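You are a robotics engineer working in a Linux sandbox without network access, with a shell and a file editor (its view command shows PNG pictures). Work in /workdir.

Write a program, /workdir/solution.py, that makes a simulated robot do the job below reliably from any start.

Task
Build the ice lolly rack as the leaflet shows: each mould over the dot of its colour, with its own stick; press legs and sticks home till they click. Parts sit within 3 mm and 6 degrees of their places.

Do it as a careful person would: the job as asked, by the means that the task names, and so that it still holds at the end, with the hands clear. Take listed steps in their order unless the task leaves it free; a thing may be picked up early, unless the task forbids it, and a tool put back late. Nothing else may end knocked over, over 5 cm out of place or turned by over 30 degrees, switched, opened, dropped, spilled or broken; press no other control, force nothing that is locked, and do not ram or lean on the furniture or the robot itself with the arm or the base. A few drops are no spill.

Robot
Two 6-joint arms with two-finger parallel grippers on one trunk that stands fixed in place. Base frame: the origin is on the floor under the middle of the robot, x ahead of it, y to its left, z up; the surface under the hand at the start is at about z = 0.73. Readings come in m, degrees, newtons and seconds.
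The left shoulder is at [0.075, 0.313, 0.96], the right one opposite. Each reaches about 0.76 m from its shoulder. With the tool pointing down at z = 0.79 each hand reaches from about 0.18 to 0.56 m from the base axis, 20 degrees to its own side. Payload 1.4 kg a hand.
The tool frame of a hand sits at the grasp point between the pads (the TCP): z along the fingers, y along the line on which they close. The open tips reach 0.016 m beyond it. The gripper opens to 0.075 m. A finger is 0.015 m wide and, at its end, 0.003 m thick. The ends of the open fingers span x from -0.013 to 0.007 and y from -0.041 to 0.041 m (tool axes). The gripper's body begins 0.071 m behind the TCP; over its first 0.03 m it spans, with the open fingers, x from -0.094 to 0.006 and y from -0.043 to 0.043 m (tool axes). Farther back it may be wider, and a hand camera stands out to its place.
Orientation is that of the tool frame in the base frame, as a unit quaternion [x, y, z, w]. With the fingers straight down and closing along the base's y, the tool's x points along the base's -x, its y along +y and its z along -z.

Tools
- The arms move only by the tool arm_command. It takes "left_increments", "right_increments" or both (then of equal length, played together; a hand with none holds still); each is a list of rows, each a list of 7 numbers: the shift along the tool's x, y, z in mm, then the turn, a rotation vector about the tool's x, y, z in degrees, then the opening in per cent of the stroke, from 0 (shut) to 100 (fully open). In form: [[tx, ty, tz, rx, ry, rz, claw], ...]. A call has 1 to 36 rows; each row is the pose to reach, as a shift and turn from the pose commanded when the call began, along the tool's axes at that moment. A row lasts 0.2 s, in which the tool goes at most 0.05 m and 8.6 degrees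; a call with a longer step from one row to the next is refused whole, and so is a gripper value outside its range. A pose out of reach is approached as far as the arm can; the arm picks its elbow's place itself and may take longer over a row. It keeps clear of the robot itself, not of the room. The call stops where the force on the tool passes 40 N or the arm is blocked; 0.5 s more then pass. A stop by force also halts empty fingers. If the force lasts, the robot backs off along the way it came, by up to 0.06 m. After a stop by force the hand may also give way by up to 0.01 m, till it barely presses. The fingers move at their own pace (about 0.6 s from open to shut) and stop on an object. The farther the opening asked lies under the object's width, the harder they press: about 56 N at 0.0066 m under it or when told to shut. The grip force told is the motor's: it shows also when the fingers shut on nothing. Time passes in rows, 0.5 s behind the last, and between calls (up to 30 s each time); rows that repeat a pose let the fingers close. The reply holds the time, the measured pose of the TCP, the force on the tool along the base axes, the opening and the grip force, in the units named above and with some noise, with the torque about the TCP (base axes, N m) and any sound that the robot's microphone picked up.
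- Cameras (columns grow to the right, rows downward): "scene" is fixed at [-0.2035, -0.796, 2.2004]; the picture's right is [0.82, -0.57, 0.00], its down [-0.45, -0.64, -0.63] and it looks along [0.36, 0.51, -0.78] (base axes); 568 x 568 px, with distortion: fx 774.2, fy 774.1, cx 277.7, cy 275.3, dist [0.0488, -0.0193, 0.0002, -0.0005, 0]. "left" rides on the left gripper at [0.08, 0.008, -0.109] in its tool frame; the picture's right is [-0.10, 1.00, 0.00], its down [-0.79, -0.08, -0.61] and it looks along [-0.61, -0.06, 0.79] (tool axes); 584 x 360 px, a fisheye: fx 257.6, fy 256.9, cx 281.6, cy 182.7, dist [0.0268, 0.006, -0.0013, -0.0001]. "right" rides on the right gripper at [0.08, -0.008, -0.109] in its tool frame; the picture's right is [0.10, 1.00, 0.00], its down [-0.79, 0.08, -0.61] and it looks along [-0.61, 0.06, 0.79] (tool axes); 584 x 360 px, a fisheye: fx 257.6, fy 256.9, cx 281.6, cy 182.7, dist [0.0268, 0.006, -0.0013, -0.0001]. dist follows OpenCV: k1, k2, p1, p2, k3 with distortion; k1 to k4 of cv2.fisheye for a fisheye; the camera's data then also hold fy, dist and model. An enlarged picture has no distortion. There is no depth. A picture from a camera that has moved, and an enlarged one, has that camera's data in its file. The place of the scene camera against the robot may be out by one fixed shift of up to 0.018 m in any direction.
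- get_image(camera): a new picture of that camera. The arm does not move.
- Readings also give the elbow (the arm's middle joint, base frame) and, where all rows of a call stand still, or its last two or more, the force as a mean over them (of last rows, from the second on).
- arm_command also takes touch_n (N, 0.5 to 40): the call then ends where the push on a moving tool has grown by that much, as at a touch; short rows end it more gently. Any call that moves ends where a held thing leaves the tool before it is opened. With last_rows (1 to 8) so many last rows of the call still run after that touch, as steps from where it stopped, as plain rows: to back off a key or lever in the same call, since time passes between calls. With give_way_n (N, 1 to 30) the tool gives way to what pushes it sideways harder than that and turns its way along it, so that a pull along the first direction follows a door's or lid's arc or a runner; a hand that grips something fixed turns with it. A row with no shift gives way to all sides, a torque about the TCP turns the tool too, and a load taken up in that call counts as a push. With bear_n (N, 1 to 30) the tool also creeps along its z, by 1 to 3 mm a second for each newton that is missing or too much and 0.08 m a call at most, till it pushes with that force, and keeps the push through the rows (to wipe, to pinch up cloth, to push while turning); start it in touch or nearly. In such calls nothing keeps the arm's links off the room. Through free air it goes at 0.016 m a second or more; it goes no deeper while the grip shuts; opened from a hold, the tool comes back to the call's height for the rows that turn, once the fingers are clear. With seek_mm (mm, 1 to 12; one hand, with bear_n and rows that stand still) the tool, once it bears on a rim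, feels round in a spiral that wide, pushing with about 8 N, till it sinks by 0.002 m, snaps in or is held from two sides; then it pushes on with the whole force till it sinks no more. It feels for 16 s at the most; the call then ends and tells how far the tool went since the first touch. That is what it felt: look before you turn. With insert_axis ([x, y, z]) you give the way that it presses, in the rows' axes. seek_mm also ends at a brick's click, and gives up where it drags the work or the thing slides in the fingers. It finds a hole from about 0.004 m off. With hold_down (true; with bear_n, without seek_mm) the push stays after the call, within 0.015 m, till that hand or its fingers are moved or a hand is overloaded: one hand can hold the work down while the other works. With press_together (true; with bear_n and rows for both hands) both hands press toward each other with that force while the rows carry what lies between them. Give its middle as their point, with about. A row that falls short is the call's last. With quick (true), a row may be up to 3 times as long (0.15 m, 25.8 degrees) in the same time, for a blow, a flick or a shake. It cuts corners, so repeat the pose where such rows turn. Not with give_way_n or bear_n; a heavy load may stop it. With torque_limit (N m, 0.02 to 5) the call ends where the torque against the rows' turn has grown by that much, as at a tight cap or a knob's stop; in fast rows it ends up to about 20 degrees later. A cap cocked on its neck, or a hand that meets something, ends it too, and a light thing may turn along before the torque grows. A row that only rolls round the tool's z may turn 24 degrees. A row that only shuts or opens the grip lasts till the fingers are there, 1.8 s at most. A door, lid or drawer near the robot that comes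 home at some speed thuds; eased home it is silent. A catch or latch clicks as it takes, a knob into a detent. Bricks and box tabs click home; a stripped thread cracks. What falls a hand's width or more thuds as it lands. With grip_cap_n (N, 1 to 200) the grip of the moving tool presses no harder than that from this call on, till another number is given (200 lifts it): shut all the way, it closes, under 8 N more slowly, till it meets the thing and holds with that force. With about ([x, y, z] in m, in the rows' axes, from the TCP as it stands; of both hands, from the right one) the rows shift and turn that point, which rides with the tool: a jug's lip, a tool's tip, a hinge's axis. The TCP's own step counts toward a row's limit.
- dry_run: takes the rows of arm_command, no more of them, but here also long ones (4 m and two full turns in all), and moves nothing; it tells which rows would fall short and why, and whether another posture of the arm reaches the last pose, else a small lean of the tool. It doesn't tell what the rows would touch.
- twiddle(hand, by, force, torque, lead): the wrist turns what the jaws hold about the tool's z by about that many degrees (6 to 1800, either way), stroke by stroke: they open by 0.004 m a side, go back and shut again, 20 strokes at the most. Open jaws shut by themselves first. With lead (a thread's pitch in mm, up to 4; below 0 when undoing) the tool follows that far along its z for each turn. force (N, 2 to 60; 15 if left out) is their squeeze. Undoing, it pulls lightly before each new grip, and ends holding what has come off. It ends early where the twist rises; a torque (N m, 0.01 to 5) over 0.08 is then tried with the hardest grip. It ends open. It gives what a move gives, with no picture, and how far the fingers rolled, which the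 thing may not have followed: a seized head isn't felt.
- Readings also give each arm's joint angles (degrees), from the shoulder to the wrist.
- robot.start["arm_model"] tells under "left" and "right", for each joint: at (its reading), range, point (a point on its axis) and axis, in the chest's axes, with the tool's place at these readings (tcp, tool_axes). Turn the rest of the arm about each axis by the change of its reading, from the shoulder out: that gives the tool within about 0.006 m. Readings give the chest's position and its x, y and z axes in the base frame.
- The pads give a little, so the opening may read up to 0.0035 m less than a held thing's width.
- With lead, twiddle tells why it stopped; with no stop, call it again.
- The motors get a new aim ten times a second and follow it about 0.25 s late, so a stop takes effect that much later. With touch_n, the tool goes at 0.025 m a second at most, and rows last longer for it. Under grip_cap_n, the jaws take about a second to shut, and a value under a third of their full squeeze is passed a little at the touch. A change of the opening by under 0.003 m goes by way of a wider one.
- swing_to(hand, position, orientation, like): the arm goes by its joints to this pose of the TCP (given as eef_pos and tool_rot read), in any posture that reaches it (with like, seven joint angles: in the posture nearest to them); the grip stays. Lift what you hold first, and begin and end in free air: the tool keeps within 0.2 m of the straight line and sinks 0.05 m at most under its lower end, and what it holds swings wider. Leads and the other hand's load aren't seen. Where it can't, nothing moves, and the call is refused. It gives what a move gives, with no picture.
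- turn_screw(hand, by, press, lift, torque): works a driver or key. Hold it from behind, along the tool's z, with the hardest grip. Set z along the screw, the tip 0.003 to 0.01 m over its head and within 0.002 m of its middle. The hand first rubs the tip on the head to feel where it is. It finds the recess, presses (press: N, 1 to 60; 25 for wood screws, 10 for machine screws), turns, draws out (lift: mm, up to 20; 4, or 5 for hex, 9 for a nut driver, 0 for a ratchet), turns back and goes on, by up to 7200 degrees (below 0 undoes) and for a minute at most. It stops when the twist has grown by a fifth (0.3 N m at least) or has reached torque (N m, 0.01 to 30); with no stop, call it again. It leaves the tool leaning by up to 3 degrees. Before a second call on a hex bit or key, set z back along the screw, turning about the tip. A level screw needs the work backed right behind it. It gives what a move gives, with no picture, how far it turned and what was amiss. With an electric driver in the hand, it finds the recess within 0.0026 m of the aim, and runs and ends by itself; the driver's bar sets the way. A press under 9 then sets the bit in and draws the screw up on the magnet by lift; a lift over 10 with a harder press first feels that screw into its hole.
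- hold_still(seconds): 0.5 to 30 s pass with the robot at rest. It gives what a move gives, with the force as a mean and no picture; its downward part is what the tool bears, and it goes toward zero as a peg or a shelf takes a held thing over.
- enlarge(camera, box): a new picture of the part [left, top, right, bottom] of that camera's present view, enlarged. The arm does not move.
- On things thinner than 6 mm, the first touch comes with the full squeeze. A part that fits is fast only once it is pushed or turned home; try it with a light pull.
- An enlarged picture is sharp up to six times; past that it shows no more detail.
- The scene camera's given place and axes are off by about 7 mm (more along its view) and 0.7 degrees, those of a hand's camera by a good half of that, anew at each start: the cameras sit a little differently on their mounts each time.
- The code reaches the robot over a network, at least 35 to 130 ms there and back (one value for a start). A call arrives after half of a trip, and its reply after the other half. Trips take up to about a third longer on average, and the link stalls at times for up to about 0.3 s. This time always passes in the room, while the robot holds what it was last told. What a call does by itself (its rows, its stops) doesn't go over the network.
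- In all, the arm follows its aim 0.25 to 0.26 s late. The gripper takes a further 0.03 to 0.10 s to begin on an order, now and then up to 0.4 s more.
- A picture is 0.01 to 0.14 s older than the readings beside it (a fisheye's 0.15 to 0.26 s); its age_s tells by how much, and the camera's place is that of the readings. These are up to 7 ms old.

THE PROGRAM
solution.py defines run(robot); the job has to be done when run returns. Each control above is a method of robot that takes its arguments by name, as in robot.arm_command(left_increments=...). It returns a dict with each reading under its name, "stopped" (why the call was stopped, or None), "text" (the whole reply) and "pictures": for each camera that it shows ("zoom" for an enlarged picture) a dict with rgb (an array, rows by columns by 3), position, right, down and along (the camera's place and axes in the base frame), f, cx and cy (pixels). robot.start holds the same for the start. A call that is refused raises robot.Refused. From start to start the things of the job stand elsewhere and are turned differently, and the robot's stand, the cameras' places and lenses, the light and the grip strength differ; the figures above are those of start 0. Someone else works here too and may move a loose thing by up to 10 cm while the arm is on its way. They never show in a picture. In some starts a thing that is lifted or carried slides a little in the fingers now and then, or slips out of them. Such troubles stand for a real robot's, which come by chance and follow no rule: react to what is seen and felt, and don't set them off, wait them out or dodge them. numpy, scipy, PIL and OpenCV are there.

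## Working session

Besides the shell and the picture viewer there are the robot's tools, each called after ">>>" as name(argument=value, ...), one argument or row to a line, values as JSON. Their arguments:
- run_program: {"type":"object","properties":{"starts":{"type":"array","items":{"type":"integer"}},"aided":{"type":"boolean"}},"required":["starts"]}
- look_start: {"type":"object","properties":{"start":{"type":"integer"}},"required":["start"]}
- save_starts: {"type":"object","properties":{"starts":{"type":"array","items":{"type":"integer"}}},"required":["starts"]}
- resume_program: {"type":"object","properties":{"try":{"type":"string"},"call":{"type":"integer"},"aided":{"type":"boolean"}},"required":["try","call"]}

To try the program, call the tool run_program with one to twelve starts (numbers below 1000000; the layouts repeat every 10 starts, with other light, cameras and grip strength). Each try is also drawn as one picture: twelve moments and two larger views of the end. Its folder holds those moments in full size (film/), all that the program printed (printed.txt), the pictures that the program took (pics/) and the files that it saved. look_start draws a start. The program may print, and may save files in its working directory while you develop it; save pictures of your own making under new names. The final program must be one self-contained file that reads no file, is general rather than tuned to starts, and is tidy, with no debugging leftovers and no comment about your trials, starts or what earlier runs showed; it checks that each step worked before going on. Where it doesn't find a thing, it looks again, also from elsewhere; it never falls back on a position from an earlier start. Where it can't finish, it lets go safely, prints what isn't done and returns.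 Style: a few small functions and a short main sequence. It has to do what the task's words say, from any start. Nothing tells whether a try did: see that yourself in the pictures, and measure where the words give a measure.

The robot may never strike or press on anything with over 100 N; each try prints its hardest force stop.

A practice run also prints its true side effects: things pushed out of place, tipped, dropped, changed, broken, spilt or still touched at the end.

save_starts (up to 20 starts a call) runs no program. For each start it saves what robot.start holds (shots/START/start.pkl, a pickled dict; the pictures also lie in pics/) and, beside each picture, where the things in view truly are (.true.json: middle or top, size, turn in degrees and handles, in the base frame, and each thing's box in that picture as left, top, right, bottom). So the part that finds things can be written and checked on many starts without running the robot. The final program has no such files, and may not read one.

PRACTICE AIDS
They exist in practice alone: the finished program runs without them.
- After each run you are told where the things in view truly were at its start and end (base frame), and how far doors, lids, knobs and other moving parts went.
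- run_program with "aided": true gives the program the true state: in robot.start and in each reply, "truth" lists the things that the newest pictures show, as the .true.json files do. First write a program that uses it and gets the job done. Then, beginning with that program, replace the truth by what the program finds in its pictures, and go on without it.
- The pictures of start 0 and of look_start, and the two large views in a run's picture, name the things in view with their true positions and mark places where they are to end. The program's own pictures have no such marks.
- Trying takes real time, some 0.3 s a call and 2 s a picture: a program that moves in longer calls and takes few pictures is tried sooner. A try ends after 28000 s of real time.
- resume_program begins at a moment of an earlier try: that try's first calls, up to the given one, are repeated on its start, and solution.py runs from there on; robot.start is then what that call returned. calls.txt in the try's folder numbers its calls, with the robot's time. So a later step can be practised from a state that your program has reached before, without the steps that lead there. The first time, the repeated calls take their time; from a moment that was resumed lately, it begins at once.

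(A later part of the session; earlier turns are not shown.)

View /workdir/v/scenes0.png

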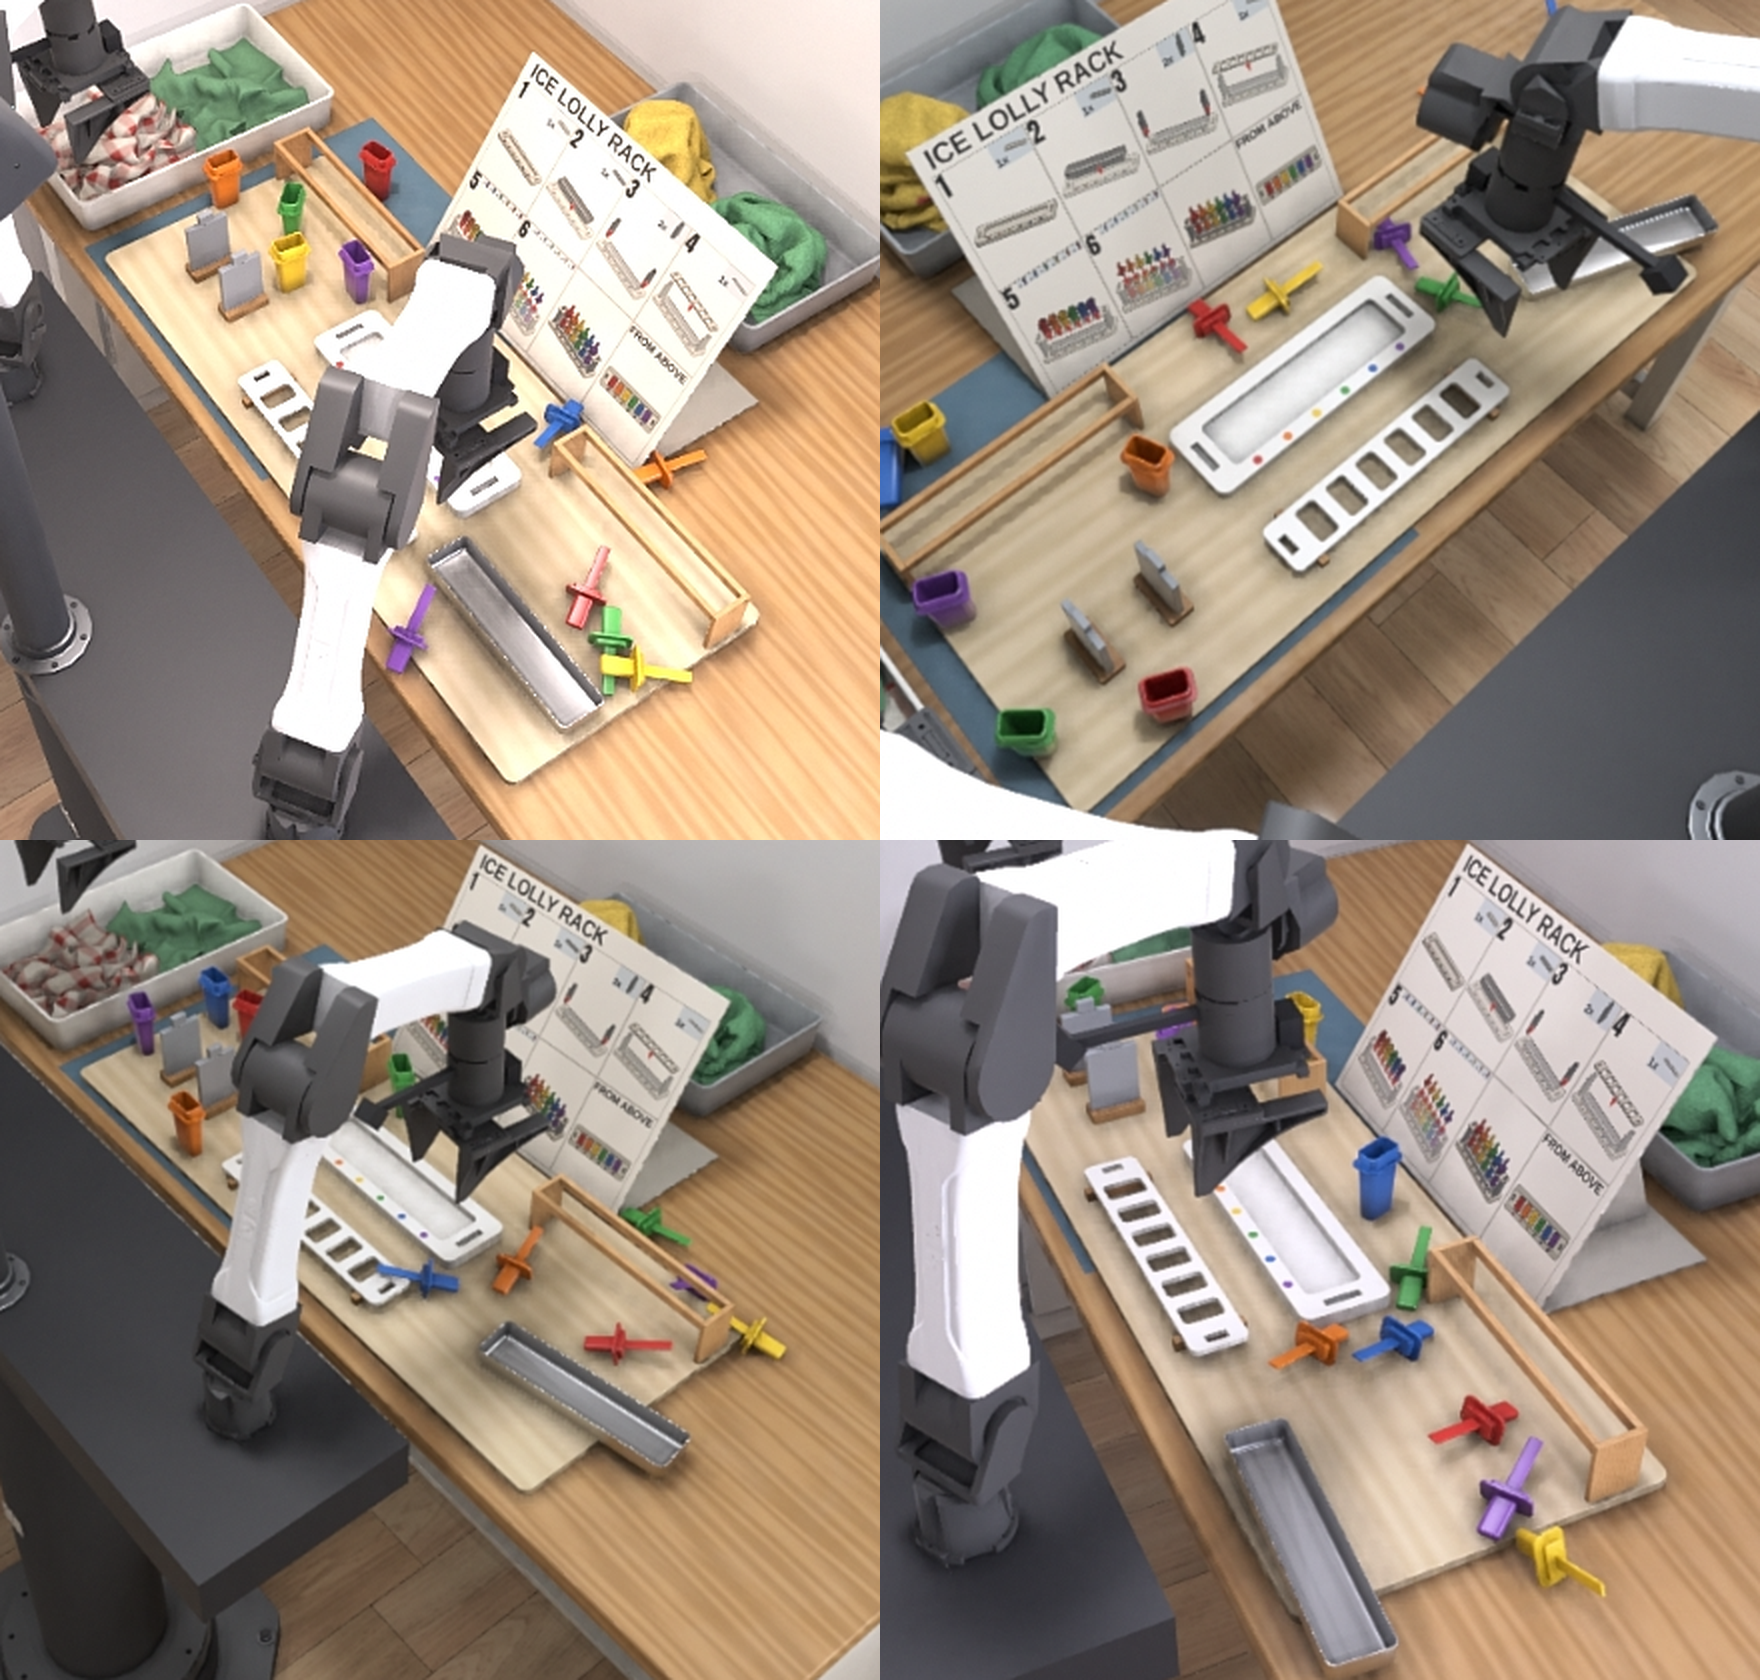

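View /workdir/v/scenes1.png

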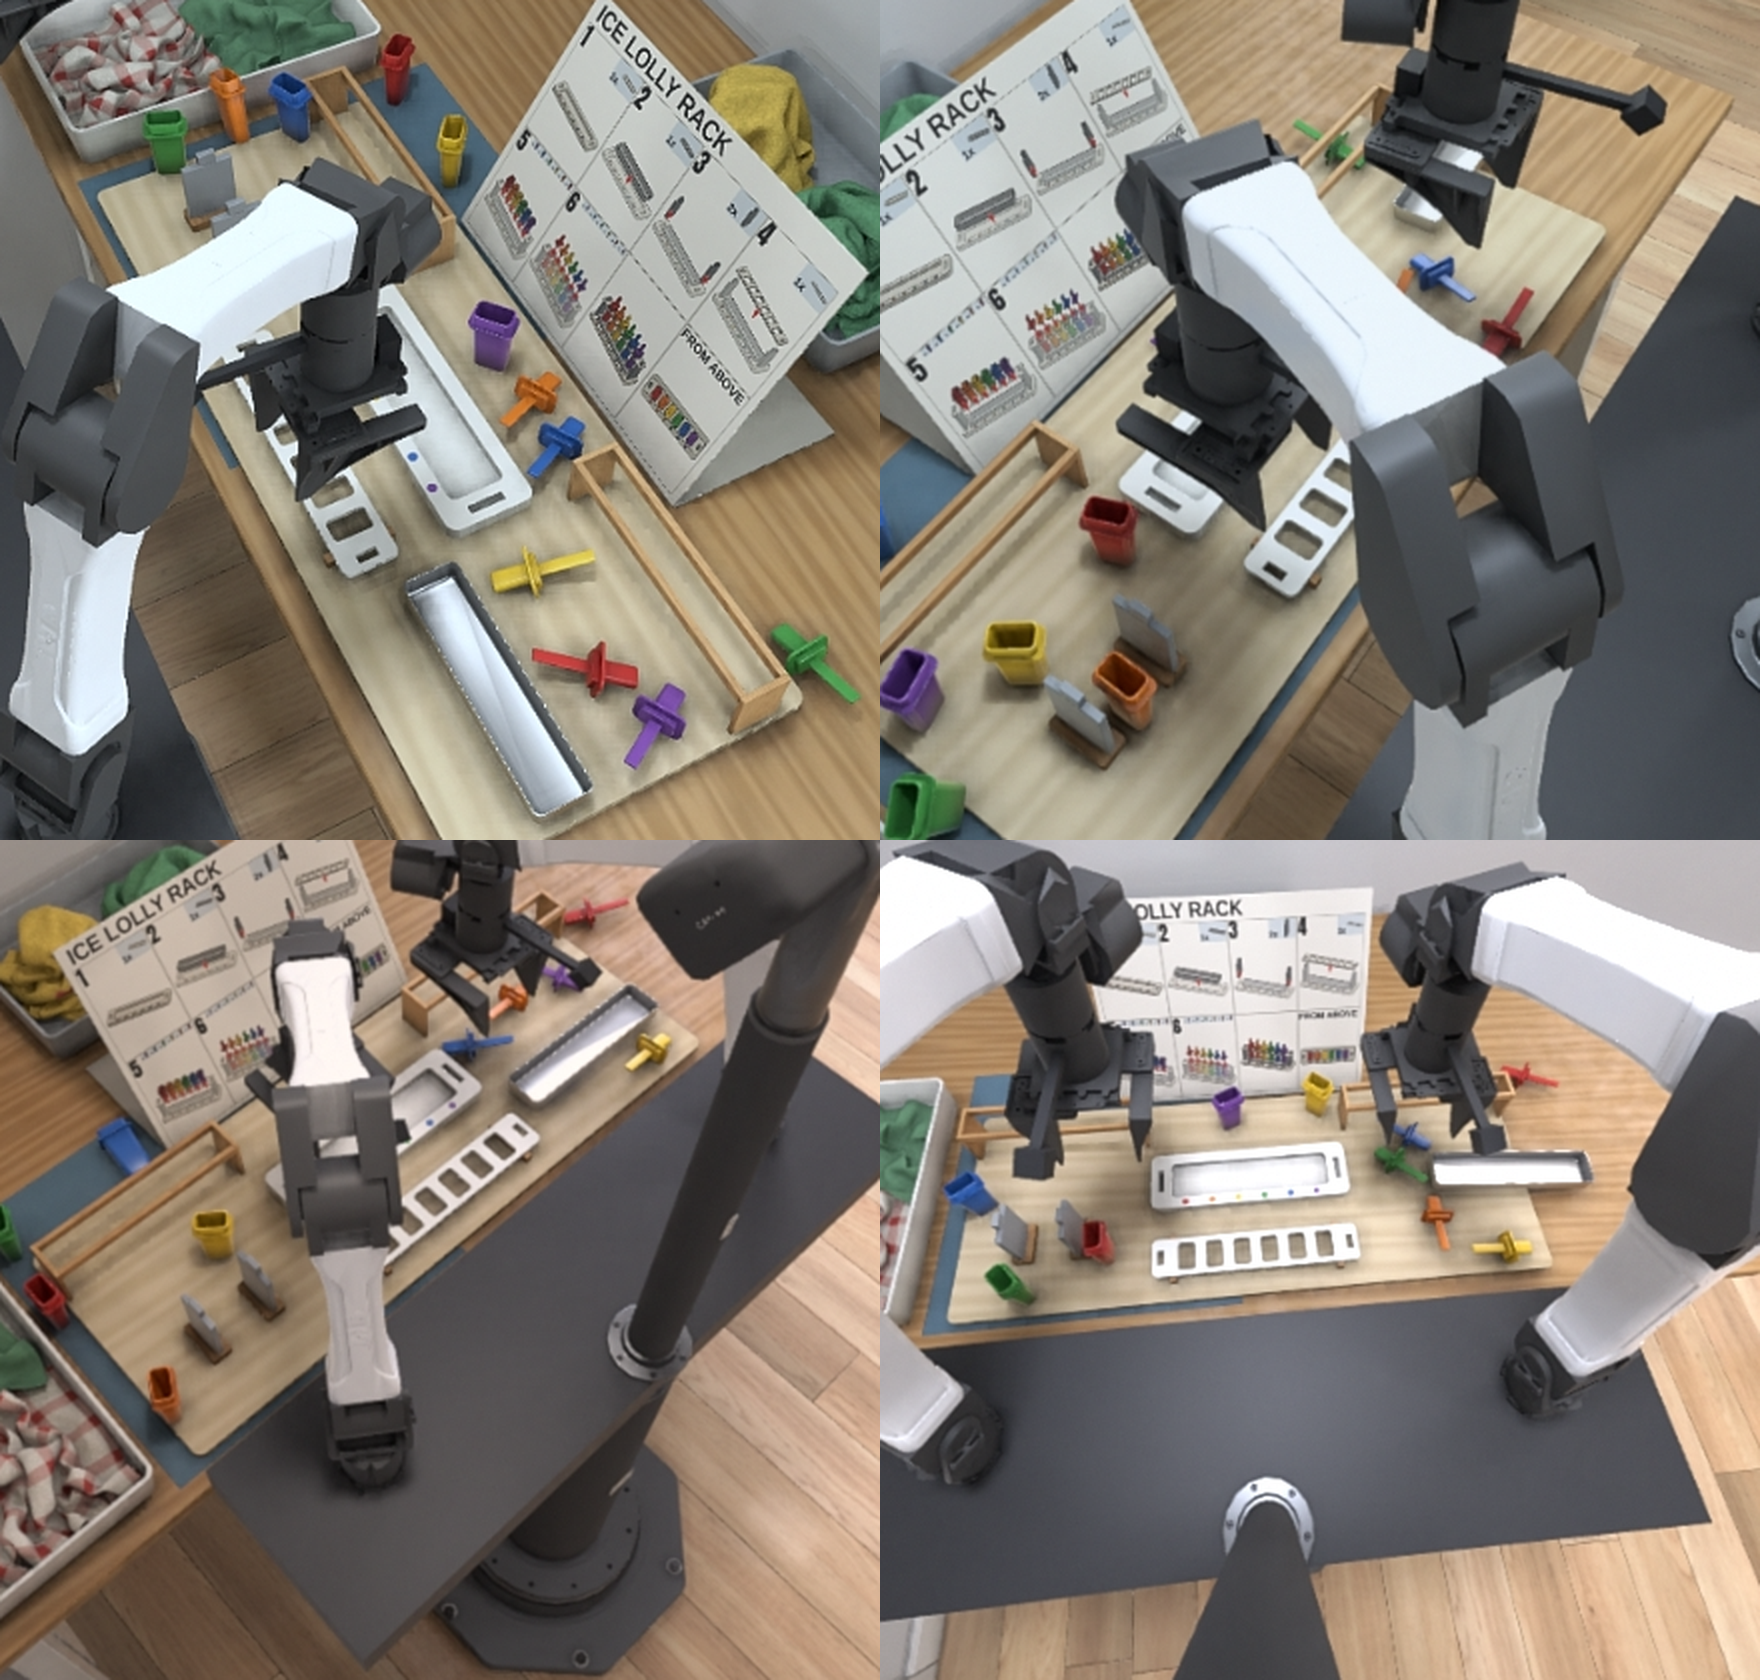

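```bash
cd /workdir; python3 -c "
import json,pickle
for i in range(10):
    d=pickle.load(open(f'shots/{i}/start.pkl','rb'))
    print('---',i, d['left_eef_pos'], d['right_eef_pos'], d['chest position'], d['pictures']['scene']['position'], d['pictures']['scene']['f'],d['pictures']['scene']['rgb'].shape,d['pictures']['left']['rgb'].shape,d['pictures']['left']['f'],d['pictures']['left']['model'])
    seen=[]
    for c in ['scene','left','right']:
        for t in json.load(open(f'shots/{i}/pics/000_{c}.true.json'))['things']:
            k=(t['name'],tuple(t['centre']))
            if k in seen: continue
            seen.append(k)
            print('  ',t['name'],t['centre'],t['size'],t['yaw'],t['tilt'],t['foot_top_z'],{a:b for a,b in t.items() if a not in ('name','centre','size','yaw','tilt','foot_top_z','box')} or '')
"
```

```text
--- 0 [0.2388, 0.4947, 0.9874] [0.3227, -0.089, 0.9594] [-0.0001, -0.0, 0.9598] [-0.2035 -0.796   2.2004] 774.2 (568, 568, 3) (360, 584, 3) 257.6 fisheye
   drip pan [0.37, -0.21, 0.752] [0.24, 0.056, 0.023] -90.0 0 [0.741, 0.764] 
   rack plate [0.33, 0.09, 0.756] [0.298, 0.056, 0.006] -90.0 0 [0.753, 0.759] 
   lolly mould [0.63, 0.425, 0.77] [0.03, 0.048, 0.08] 12.0 0 [0.73, 0.81] 
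   lolly mould [0.45, 0.513, 0.781] [0.03, 0.048, 0.08] 88.0 0 [0.741, 0.821] 
   lolly mould [0.443, 0.341, 0.781] [0.03, 0.048, 0.08] -97.0 0 [0.741, 0.821] 
   lolly mould [0.49, 0.411, 0.781] [0.03, 0.048, 0.08] -44.0 0 [0.741, 0.821] 
   lolly mould [0.563, 0.191, 0.781] [0.03, 0.048, 0.08] 98.0 0 [0.741, 0.821] 
   lolly mould [0.502, 0.282, 0.781] [0.03, 0.048, 0.08] 176.0 0 [0.741, 0.821] 
   rack leg [0.375, 0.425, 0.791] [0.008, 0.056, 0.096] -90.0 0 [0.743, 0.839] 
   rack leg [0.375, 0.345, 0.791] [0.008, 0.056, 0.096] -90.0 0 [0.743, 0.839] 
   lolly stick [0.471, -0.215, 0.758] [0.028, 0.046, 0.096] 30.0 104 [0.732, 0.783] 
   lolly stick [0.652, -0.138, 0.745] [0.028, 0.046, 0.096] 97.0 88 [0.727, 0.763] 
   lolly stick [0.458, -0.323, 0.753] [0.028, 0.046, 0.096] 142.0 81 [0.732, 0.775] 
   lolly stick [0.441, -0.285, 0.754] [0.028, 0.046, 0.096] 48.0 83 [0.734, 0.773] 
   lolly stick [0.577, -0.026, 0.758] [0.028, 0.046, 0.096] -159.0 103 [0.733, 0.782] 
   lolly stick [0.284, -0.15, 0.76] [0.028, 0.046, 0.096] 26.0 122 [0.722, 0.797] 
--- 1 [0.2714, 0.4546, 0.997] [0.3499, -0.1812, 0.959] [0.0002, 0.0002, 0.96] [0.0836 0.3639 1.7678] 562.1 (568, 568, 3) (360, 584, 3) 257.6 fisheye
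   drip pan [0.404, -0.433, 0.752] [0.24, 0.056, 0.023] -110.0 0 [0.741, 0.764] 
   rack plate [0.38, -0.06, 0.756] [0.298, 0.056, 0.006] -90.0 0 [0.753, 0.759] 
   lolly mould [0.337, 0.254, 0.781] [0.03, 0.048, 0.08] -26.0 0 [0.741, 0.821] 
   lolly mould [0.521, 0.132, 0.781] [0.03, 0.048, 0.08] -67.0 0 [0.741, 0.821] 
   lolly mould [0.701, 0.274, 0.77] [0.03, 0.048, 0.08] -3.0 0 [0.73, 0.81] 
   lolly mould [0.392, 0.361, 0.781] [0.03, 0.048, 0.08] -41.0 0 [0.741, 0.821] 
   lolly mould [0.714, 0.323, 0.743] [0.03, 0.048, 0.08] -33.0 85 [0.724, 0.761] 
   lolly mould [0.537, 0.35, 0.781] [0.03, 0.048, 0.08] 156.0 0 [0.741, 0.821] 
   rack leg [0.425, 0.275, 0.791] [0.008, 0.056, 0.096] -90.0 0 [0.743, 0.839] 
   rack leg [0.425, 0.195, 0.791] [0.008, 0.056, 0.096] -90.0 0 [0.743, 0.839] 
   lolly stick [0.615, -0.033, 0.758] [0.028, 0.046, 0.096] 176.0 104 [0.732, 0.783] 
   lolly stick [0.683, -0.466, 0.742] [0.028, 0.046, 0.096] -172.0 80 [0.72, 0.764] 
   lolly stick [0.603, -0.118, 0.758] [0.028, 0.046, 0.096] -98.0 104 [0.732, 0.783] 
   lolly stick [0.473, -0.253, 0.758] [0.028, 0.046, 0.096] -164.0 104 [0.732, 0.783] 
   lolly stick [0.678, -0.656, 0.747] [0.028, 0.046, 0.096] 146.0 104 [0.721, 0.772] 
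   lolly stick [0.568, -0.255, 0.758] [0.028, 0.046, 0.096] 158.0 104 [0.732, 0.783] 
--- 2 [0.2916, 0.4139, 0.9935] [0.3596, -0.2435, 0.9593] [-0.0, 0.0001, 0.9599] [-0.4153 -1.0976  2.0456] 774.2 (568, 568, 3) (360, 584, 3) 257.6 fisheye
   drip pan [0.394, -0.444, 0.752] [0.24, 0.056, 0.023] 100.0 0 [0.741, 0.764] 
   rack plate [0.33, -0.06, 0.756] [0.298, 0.056, 0.006] -90.0 0 [0.753, 0.759] 
   lolly mould [0.482, 0.267, 0.781] [0.03, 0.048, 0.08] 18.0 0 [0.741, 0.821] 
   lolly mould [0.299, 0.149, 0.781] [0.03, 0.048, 0.08] -180.0 0 [0.741, 0.821] 
   lolly mould [0.633, 0.218, 0.77] [0.03, 0.048, 0.08] 75.0 0 [0.73, 0.81] 
   lolly mould [0.549, 0.04, 0.781] [0.03, 0.048, 0.08] -29.0 0 [0.741, 0.821] 
   lolly mould [0.473, 0.336, 0.781] [0.03, 0.048, 0.08] 179.0 0 [0.741, 0.821] 
   lolly mould [0.366, 0.351, 0.781] [0.03, 0.048, 0.08] 161.0 0 [0.741, 0.821] 
   rack leg [0.375, 0.275, 0.791] [0.008, 0.056, 0.096] -90.0 0 [0.743, 0.839] 
   rack leg [0.375, 0.195, 0.791] [0.008, 0.056, 0.096] -90.0 0 [0.743, 0.839] 
   lolly stick [0.482, -0.427, 0.758] [0.028, 0.046, 0.096] -54.0 104 [0.732, 0.783] 
   lolly stick [0.477, -0.259, 0.758] [0.028, 0.046, 0.096] 18.0 104 [0.732, 0.783] 
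   lolly stick [0.606, -0.489, 0.747] [0.028, 0.046, 0.096] 108.0 104 [0.721, 0.772] 
   lolly stick [0.647, -0.316, 0.746] [0.028, 0.046, 0.096] -85.0 100 [0.724, 0.768] 
   lolly stick [0.369, -0.206, 0.758] [0.028, 0.046, 0.096] 139.0 105 [0.732, 0.784] 
   lolly stick [0.602, -0.411, 0.76] [0.028, 0.046, 0.096] -175.0 122 [0.722, 0.797] 
--- 3 [0.2756, 0.4409, 0.9574] [0.3002, -0.1421, 1.0015] [-0.0001, -0.0, 0.96] [-0.0353 -1.0491  1.6952] 774.2 (568, 568, 3) (360, 584, 3) 257.6 fisheye
   drip pan [0.305, -0.334, 0.752] [0.24, 0.056, 0.023] 85.0 0 [0.741, 0.764] 
   rack plate [0.33, 0.04, 0.756] [0.298, 0.056, 0.006] -90.0 0 [0.753, 0.759] 
   lolly mould [0.614, 0.493, 0.775] [0.03, 0.048, 0.08] -7.0 16 [0.729, 0.821] 
   lolly mould [0.503, 0.413, 0.754] [0.03, 0.048, 0.08] -96.0 85 [0.735, 0.772] 
   lolly mould [0.599, 0.299, 0.782] [0.03, 0.048, 0.08] 13.0 6 [0.74, 0.823] 
   lolly mould [0.393, 0.435, 0.781] [0.03, 0.048, 0.08] -53.0 0 [0.741, 0.821] 
   lolly mould [0.55, 0.019, 0.781] [0.03, 0.048, 0.08] -70.0 0 [0.741, 0.821] 
   lolly mould [0.46, 0.329, 0.781] [0.03, 0.048, 0.08] 137.0 0 [0.741, 0.821] 
   rack leg [0.375, 0.375, 0.791] [0.008, 0.056, 0.096] -90.0 0 [0.743, 0.839] 
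   rack leg [0.375, 0.295, 0.791] [0.008, 0.056, 0.096] -90.0 0 [0.743, 0.839] 
   lolly stick [0.483, -0.285, 0.758] [0.028, 0.046, 0.096] -167.0 104 [0.732, 0.783] 
   lolly stick [0.398, -0.144, 0.758] [0.028, 0.046, 0.096] -156.0 104 [0.732, 0.783] 
   lolly stick [0.471, -0.437, 0.756] [0.028, 0.046, 0.096] -172.0 110 [0.718, 0.794] 
   lolly stick [0.536, -0.089, 0.758] [0.028, 0.046, 0.096] 50.0 104 [0.732, 0.783] 
   lolly stick [0.468, -0.169, 0.758] [0.028, 0.046, 0.096] -161.0 104 [0.732, 0.783] 
   lolly stick [0.477, -0.358, 0.758] [0.028, 0.046, 0.096] 35.0 104 [0.732, 0.783] 
--- 4 [0.2571, 0.4699, 0.9577] [0.3109, -0.1232, 0.9585] [0.0, 0.0, 0.9598] [ 0.0861 -0.7709  1.9179] 735.8 (568, 568, 3) (360, 584, 3) 257.6 fisheye
   drip pan [0.42, -0.31, 0.752] [0.24, 0.056, 0.023] -90.0 0 [0.741, 0.764] 
   rack plate [0.38, -0.01, 0.756] [0.298, 0.056, 0.006] -90.0 0 [0.753, 0.759] 
   lolly mould [0.7, 0.415, 0.77] [0.03, 0.048, 0.08] 130.0 0 [0.73, 0.81] 
   lolly mould [0.5, 0.441, 0.776] [0.03, 0.048, 0.08] 4.0 18 [0.73, 0.822] 
   lolly mould [0.692, 0.266, 0.77] [0.03, 0.048, 0.08] 143.0 0 [0.73, 0.81] 
   lolly mould [0.411, 0.413, 0.781] [0.03, 0.048, 0.08] 69.0 0 [0.741, 0.821] 
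   lolly mould [0.558, 0.4, 0.782] [0.03, 0.048, 0.08] 22.0 3 [0.741, 0.823] 
   lolly mould [0.597, 0.006, 0.781] [0.03, 0.048, 0.08] -141.0 0 [0.741, 0.821] 
   rack leg [0.425, 0.325, 0.791] [0.008, 0.056, 0.096] -90.0 0 [0.743, 0.839] 
   rack leg [0.425, 0.245, 0.791] [0.008, 0.056, 0.096] -90.0 0 [0.743, 0.839] 
   lolly stick [0.499, -0.332, 0.758] [0.028, 0.046, 0.096] 146.0 104 [0.732, 0.783] 
   lolly stick [0.601, -0.063, 0.758] [0.028, 0.046, 0.096] -154.0 104 [0.732, 0.783] 
   lolly stick [0.516, -0.233, 0.758] [0.028, 0.046, 0.096] -18.0 104 [0.732, 0.783] 
   lolly stick [0.684, -0.417, 0.747] [0.028, 0.046, 0.096] 94.0 104 [0.721, 0.772] 
   lolly stick [0.594, -0.124, 0.758] [0.028, 0.046, 0.096] -151.0 104 [0.732, 0.783] 
   lolly stick [0.521, -0.405, 0.758] [0.028, 0.046, 0.096] -150.0 104 [0.732, 0.783] 
--- 5 [0.2965, 0.155, 0.9947] [0.3021, -0.1419, 1.0077] [-0.0001, 0.0001, 0.96] [0.0744 0.4977 1.6561] 557.0 (568, 568, 3) (360, 584, 3) 257.6 fisheye
   drip pan [0.461, -0.433, 0.752] [0.24, 0.056, 0.023] -85.0 0 [0.741, 0.764] 
   rack plate [0.33, -0.01, 0.756] [0.298, 0.056, 0.006] -90.0 0 [0.753, 0.759] 
   lolly mould [0.46, 0.188, 0.781] [0.03, 0.048, 0.08] -69.0 0 [0.741, 0.821] 
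   lolly mould [0.358, 0.29, 0.781] [0.03, 0.048, 0.08] -91.0 0 [0.741, 0.821] 
   lolly mould [0.449, 0.315, 0.781] [0.03, 0.048, 0.08] -54.0 0 [0.741, 0.821] 
   lolly mould [0.425, 0.438, 0.777] [0.03, 0.048, 0.08] -152.0 21 [0.729, 0.824] 
   lolly mould [0.645, 0.298, 0.77] [0.03, 0.048, 0.08] 58.0 0 [0.73, 0.81] 
   lolly mould [0.495, 0.384, 0.781] [0.03, 0.048, 0.08] 16.0 0 [0.741, 0.821] 
   rack leg [0.375, 0.325, 0.791] [0.008, 0.056, 0.096] -90.0 0 [0.743, 0.839] 
   rack leg [0.375, 0.245, 0.791] [0.008, 0.056, 0.096] -90.0 0 [0.743, 0.839] 
   lolly stick [0.294, -0.236, 0.758] [0.028, 0.046, 0.096] -90.0 104 [0.732, 0.783] 
   lolly stick [0.401, -0.188, 0.758] [0.028, 0.046, 0.096] -78.0 104 [0.732, 0.783] 
   lolly stick [0.634, -0.294, 0.742] [0.028, 0.046, 0.096] -178.0 81 [0.721, 0.764] 
   lolly stick [0.594, -0.36, 0.758] [0.028, 0.046, 0.096] 5.0 104 [0.732, 0.783] 
   lolly stick [0.379, -0.254, 0.758] [0.028, 0.046, 0.096] 158.0 104 [0.732, 0.783] 
   lolly stick [0.542, -0.013, 0.753] [0.028, 0.046, 0.096] 180.0 77 [0.728, 0.779] 
--- 6 [0.3165, 0.1078, 0.9599] [0.3069, -0.1302, 0.993] [-0.0001, -0.0, 0.9599] [-0.2505  0.5291  2.0103] 595.8 (568, 568, 3) (360, 584, 3) 257.6 fisheye
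   drip pan [0.32, -0.31, 0.752] [0.24, 0.056, 0.023] -90.0 0 [0.741, 0.764] 
   rack plate [0.28, -0.01, 0.756] [0.298, 0.056, 0.006] -90.0 0 [0.753, 0.759] 
   lolly mould [0.475, 0.437, 0.77] [0.03, 0.048, 0.08] -88.0 0 [0.73, 0.81] 
   lolly mould [0.285, 0.406, 0.781] [0.03, 0.048, 0.08] 61.0 0 [0.741, 0.821] 
   lolly mould [0.41, 0.242, 0.781] [0.03, 0.048, 0.08] -37.0 0 [0.741, 0.821] 
   lolly mould [0.589, 0.425, 0.77] [0.03, 0.048, 0.08] 67.0 0 [0.73, 0.81] 
   lolly mould [0.609, 0.239, 0.743] [0.03, 0.048, 0.08] 174.0 85 [0.724, 0.761] 
   lolly mould [0.513, -0.031, 0.781] [0.03, 0.048, 0.08] -105.0 0 [0.741, 0.821] 
   rack leg [0.325, 0.325, 0.791] [0.008, 0.056, 0.096] -90.0 0 [0.743, 0.839] 
   rack leg [0.325, 0.245, 0.791] [0.008, 0.056, 0.096] -90.0 0 [0.743, 0.839] 
   lolly stick [0.481, -0.507, 0.747] [0.028, 0.046, 0.096] -124.0 104 [0.721, 0.772] 
   lolly stick [0.441, -0.287, 0.758] [0.028, 0.046, 0.096] 99.0 104 [0.732, 0.783] 
   lolly stick [0.252, -0.359, 0.758] [0.028, 0.046, 0.096] 96.0 104 [0.732, 0.783] 
   lolly stick [0.545, -0.374, 0.758] [0.028, 0.046, 0.096] -28.0 104 [0.732, 0.783] 
   lolly stick [0.417, -0.206, 0.757] [0.028, 0.046, 0.096] -129.0 98 [0.736, 0.778] 
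   lolly stick [0.433, -0.368, 0.758] [0.028, 0.046, 0.096] 29.0 104 [0.732, 0.783] 
--- 7 [0.3054, 0.134, 1.0133] [0.3319, -0.213, 0.9597] [0.0001, -0.0001, 0.9599] [ 0.0279 -0.0072  1.4623] 257.5 (568, 568, 3) (360, 584, 3) 257.6 fisheye
   drip pan [0.376, -0.415, 0.752] [0.24, 0.056, 0.023] 85.0 0 [0.741, 0.764] 
   rack plate [0.28, -0.01, 0.756] [0.298, 0.056, 0.006] -90.0 0 [0.753, 0.759] 
   lolly mould [0.299, 0.206, 0.781] [0.03, 0.048, 0.08] 94.0 0 [0.741, 0.821] 
   lolly mould [0.584, 0.318, 0.77] [0.03, 0.048, 0.08] 89.0 0 [0.73, 0.81] 
   lolly mould [0.525, -0.129, 0.781] [0.03, 0.048, 0.08] 139.0 0 [0.741, 0.821] 
   lolly mould [0.25, 0.317, 0.781] [0.03, 0.048, 0.08] 132.0 0 [0.741, 0.821] 
   lolly mould [0.392, 0.39, 0.781] [0.03, 0.048, 0.08] 38.0 0 [0.741, 0.821] 
   lolly mould [0.511, 0.014, 0.781] [0.03, 0.048, 0.08] 26.0 0 [0.741, 0.821] 
   rack leg [0.325, 0.325, 0.791] [0.008, 0.056, 0.096] -90.0 0 [0.743, 0.839] 
   rack leg [0.325, 0.245, 0.791] [0.008, 0.056, 0.096] -90.0 0 [0.743, 0.839] 
   lolly stick [0.556, -0.507, 0.747] [0.028, 0.046, 0.096] 50.0 104 [0.721, 0.772] 
   lolly stick [0.297, -0.284, 0.758] [0.028, 0.046, 0.096] 174.0 104 [0.732, 0.783] 
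   lolly stick [0.25, -0.364, 0.758] [0.028, 0.046, 0.096] 92.0 104 [0.732, 0.783] 
   lolly stick [0.399, -0.247, 0.758] [0.028, 0.046, 0.096] -141.0 104 [0.732, 0.783] 
   lolly stick [0.459, -0.265, 0.758] [0.028, 0.046, 0.096] 59.0 104 [0.732, 0.783] 
   lolly stick [0.569, -0.394, 0.752] [0.028, 0.046, 0.096] 179.0 109 [0.717, 0.787] 
--- 8 [0.3144, 0.1139, 0.9594] [0.3548, -0.1723, 0.9591] [-0.0001, -0.0, 0.9599] [-0.115   0.5412  2.0627] 662.6 (568, 568, 3) (360, 584, 3) 257.6 fisheye
   drip pan [0.423, -0.466, 0.752] [0.24, 0.056, 0.023] -70.0 0 [0.741, 0.764] 
   rack plate [0.38, -0.06, 0.756] [0.298, 0.056, 0.006] -90.0 0 [0.753, 0.759] 
   lolly mould [0.68, 0.236, 0.77] [0.03, 0.048, 0.08] -38.0 0 [0.73, 0.81] 
   lolly mould [0.74, 0.398, 0.743] [0.03, 0.048, 0.08] 14.0 85 [0.724, 0.761] 
   lolly mould [0.38, 0.139, 0.781] [0.03, 0.048, 0.08] -120.0 0 [0.741, 0.821] 
   lolly mould [0.466, 0.336, 0.781] [0.03, 0.048, 0.08] -112.0 0 [0.741, 0.821] 
   lolly mould [0.532, 0.256, 0.781] [0.03, 0.048, 0.08] 1.0 0 [0.741, 0.821] 
   lolly mould [0.605, 0.326, 0.784] [0.03, 0.048, 0.08] -146.0 1 [0.744, 0.824] 
   rack leg [0.425, 0.275, 0.791] [0.008, 0.056, 0.096] -90.0 0 [0.743, 0.839] 
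   rack leg [0.425, 0.195, 0.791] [0.008, 0.056, 0.096] -90.0 0 [0.743, 0.839] 
   lolly stick [0.591, -0.016, 0.758] [0.028, 0.046, 0.096] 45.0 104 [0.732, 0.783] 
   lolly stick [0.546, -0.539, 0.747] [0.028, 0.046, 0.096] -66.0 104 [0.721, 0.772] 
   lolly stick [0.348, -0.221, 0.759] [0.028, 0.046, 0.096] 28.0 110 [0.729, 0.788] 
   lolly stick [0.535, -0.389, 0.758] [0.028, 0.046, 0.096] 168.0 104 [0.732, 0.783] 
   lolly stick [0.624, -0.059, 0.758] [0.028, 0.046, 0.096] -85.0 104 [0.732, 0.783] 
   lolly stick [0.548, -0.473, 0.75] [0.028, 0.046, 0.096] 90.0 67 [0.719, 0.782] 
--- 9 [0.2664, 0.0563, 0.9602] [0.3354, -0.2084, 0.9594] [-0.0002, 0.0001, 0.9599] [-0.0377 -0.9363  1.0599] 568.7 (568, 568, 3) (360, 584, 3) 257.6 fisheye
   drip pan [0.237, -0.392, 0.752] [0.24, 0.056, 0.023] -90.0 0 [0.741, 0.764] 
   rack plate [0.23, -0.06, 0.756] [0.298, 0.056, 0.006] -90.0 0 [0.753, 0.759] 
   lolly mould [0.401, 0.353, 0.781] [0.03, 0.048, 0.08] 35.0 0 [0.741, 0.821] 
   lolly mould [0.389, 0.191, 0.781] [0.03, 0.048, 0.08] 46.0 0 [0.741, 0.821] 
   lolly mould [0.502, 0.365, 0.782] [0.03, 0.048, 0.08] 48.0 5 [0.74, 0.823] 
   lolly mould [0.311, 0.131, 0.781] [0.03, 0.048, 0.08] 169.0 0 [0.741, 0.821] 
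   lolly mould [0.526, 0.199, 0.77] [0.03, 0.048, 0.08] -159.0 0 [0.73, 0.81] 
   lolly mould [0.326, 0.354, 0.781] [0.03, 0.048, 0.08] 147.0 0 [0.741, 0.821] 
   rack leg [0.275, 0.275, 0.791] [0.008, 0.056, 0.096] -90.0 0 [0.743, 0.839] 
   rack leg [0.275, 0.195, 0.791] [0.008, 0.056, 0.096] -90.0 0 [0.743, 0.839] 
   lolly stick [0.445, 0.0, 0.758] [0.028, 0.046, 0.096] 49.0 104 [0.732, 0.783] 
   lolly stick [0.54, -0.41, 0.743] [0.028, 0.046, 0.096] 150.0 84 [0.724, 0.762] 
   lolly stick [0.451, -0.175, 0.758] [0.028, 0.046, 0.096] 147.0 104 [0.732, 0.783] 
   lolly stick [0.446, -0.383, 0.758] [0.028, 0.046, 0.096] -9.0 104 [0.732, 0.783] 
   lolly stick [0.302, -0.276, 0.758] [0.028, 0.046, 0.096] -63.0 104 [0.732, 0.783] 
   lolly stick [0.363, -0.449, 0.758] [0.028, 0.046, 0.096] -33.0 104 [0.732, 0.783] 
```

>>> look_start(
  start=1,
)

```text
t: 0.0
left_eef_pos: [0.2714, 0.4546, 0.997]
left_tool_rot: [-0.002, 1.0, 0.008, 0.001]
left_force: [-0.2, 0.8, -0.1]
left_torque: [0.02, -0.03, -0.02]
left_opening: 0.075
left_grip_force: 0.0
left_joint angles: [-30.9, 5.3, 0.0, 95.2, 78.9, 90.7, -30.7]
left_elbow: [0.0977, 0.321, 1.2223]
right_eef_pos: [0.3499, -0.1812, 0.959]
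right_tool_rot: [0.001, 1.0, 0.002, -0.003]
right_force: [-0.5, -0.7, -0.3]
right_torque: [-0.01, 0.03, -0.02]
right_opening: 0.075
right_grip_force: 0.0
right_joint angles: [19.5, 18.4, 0.0, 87.9, 73.9, 89.7, 19.5]
right_elbow: [0.1564, -0.2659, 1.2097]
chest position: [0.0002, 0.0002, 0.96]
chest axes: [[1.0, -0.0004, 0.0], [0.0004, 1.0, 0.0], [0.0, 0.0, 1.0]]
pictures: runs/002_start1/pics/000_scene.png, runs/002_start1/pics/000_right.png, runs/002_start1/pics/000_left.png
```

View /workdir/runs/002_start1/pics/000_scene.png

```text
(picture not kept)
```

View /workdir/v/scenes2.png

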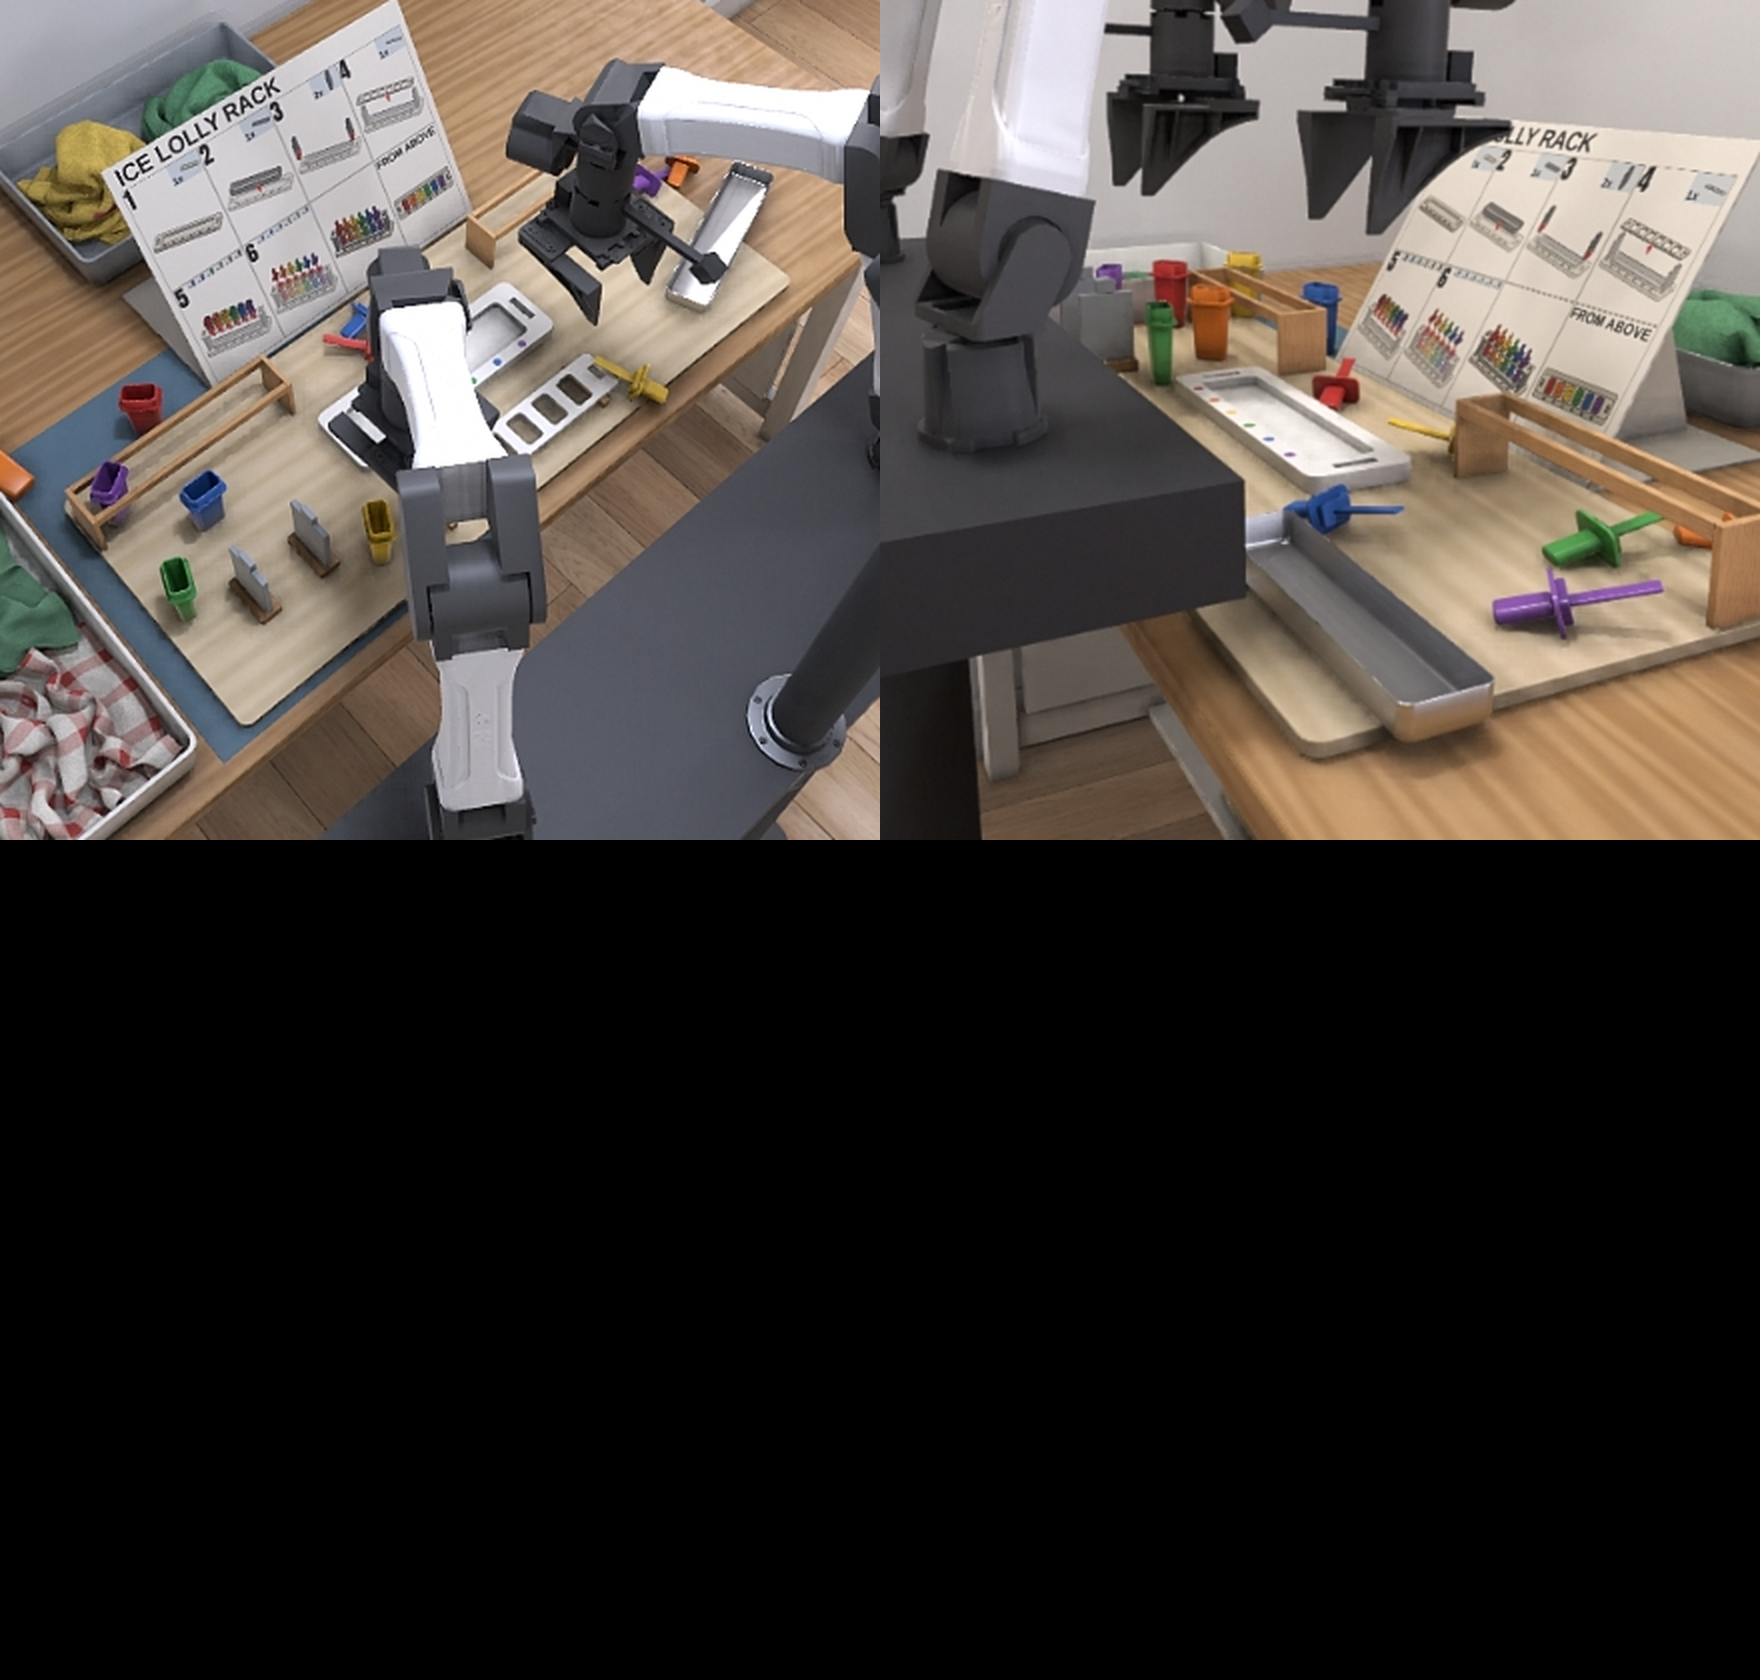

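```bash
cd /workdir; cat > solution.py <<'E'
import numpy as np, pickle
def run(robot):
    print([a for a in dir(robot) if not a.startswith('_')])
    print(robot.start.get('truth'))
    r=robot.enlarge(camera='scene',box=[90,90,330,300])
    print(r['text']); print({k:(v if k!='rgb' else v.shape) for k,v in r['pictures']['zoom'].items()})
    for b in ([90,150,170,230],[140,130,220,210],[180,110,260,190],[230,90,310,170],[120,210,200,290],[170,190,250,270],[210,170,290,250],[250,150,330,230],[210,230,370,370],[260,270,400,400],[160,350,260,450],[230,220,320,290]):
        r=robot.enlarge(camera='scene',box=b)
    r=robot.get_image(camera='right'); print(r['text'])
    r=robot.enlarge(camera='right',box=[200,60,400,260]); print(r['text']);print({k:(v if k!='rgb' else v.shape) for k,v in r['pictures']['zoom'].items()})
    r=robot.arm_command(right_increments=[[0,0,-10,0,0,0,100]]); print(r['text']); print(r.keys(), r['pictures'].keys())
    r=robot.dry_run(right_increments=[[-500,0,-10,0,0,0,100]]); print(r['text']); print(r)
E
```

```text
(no output)
```

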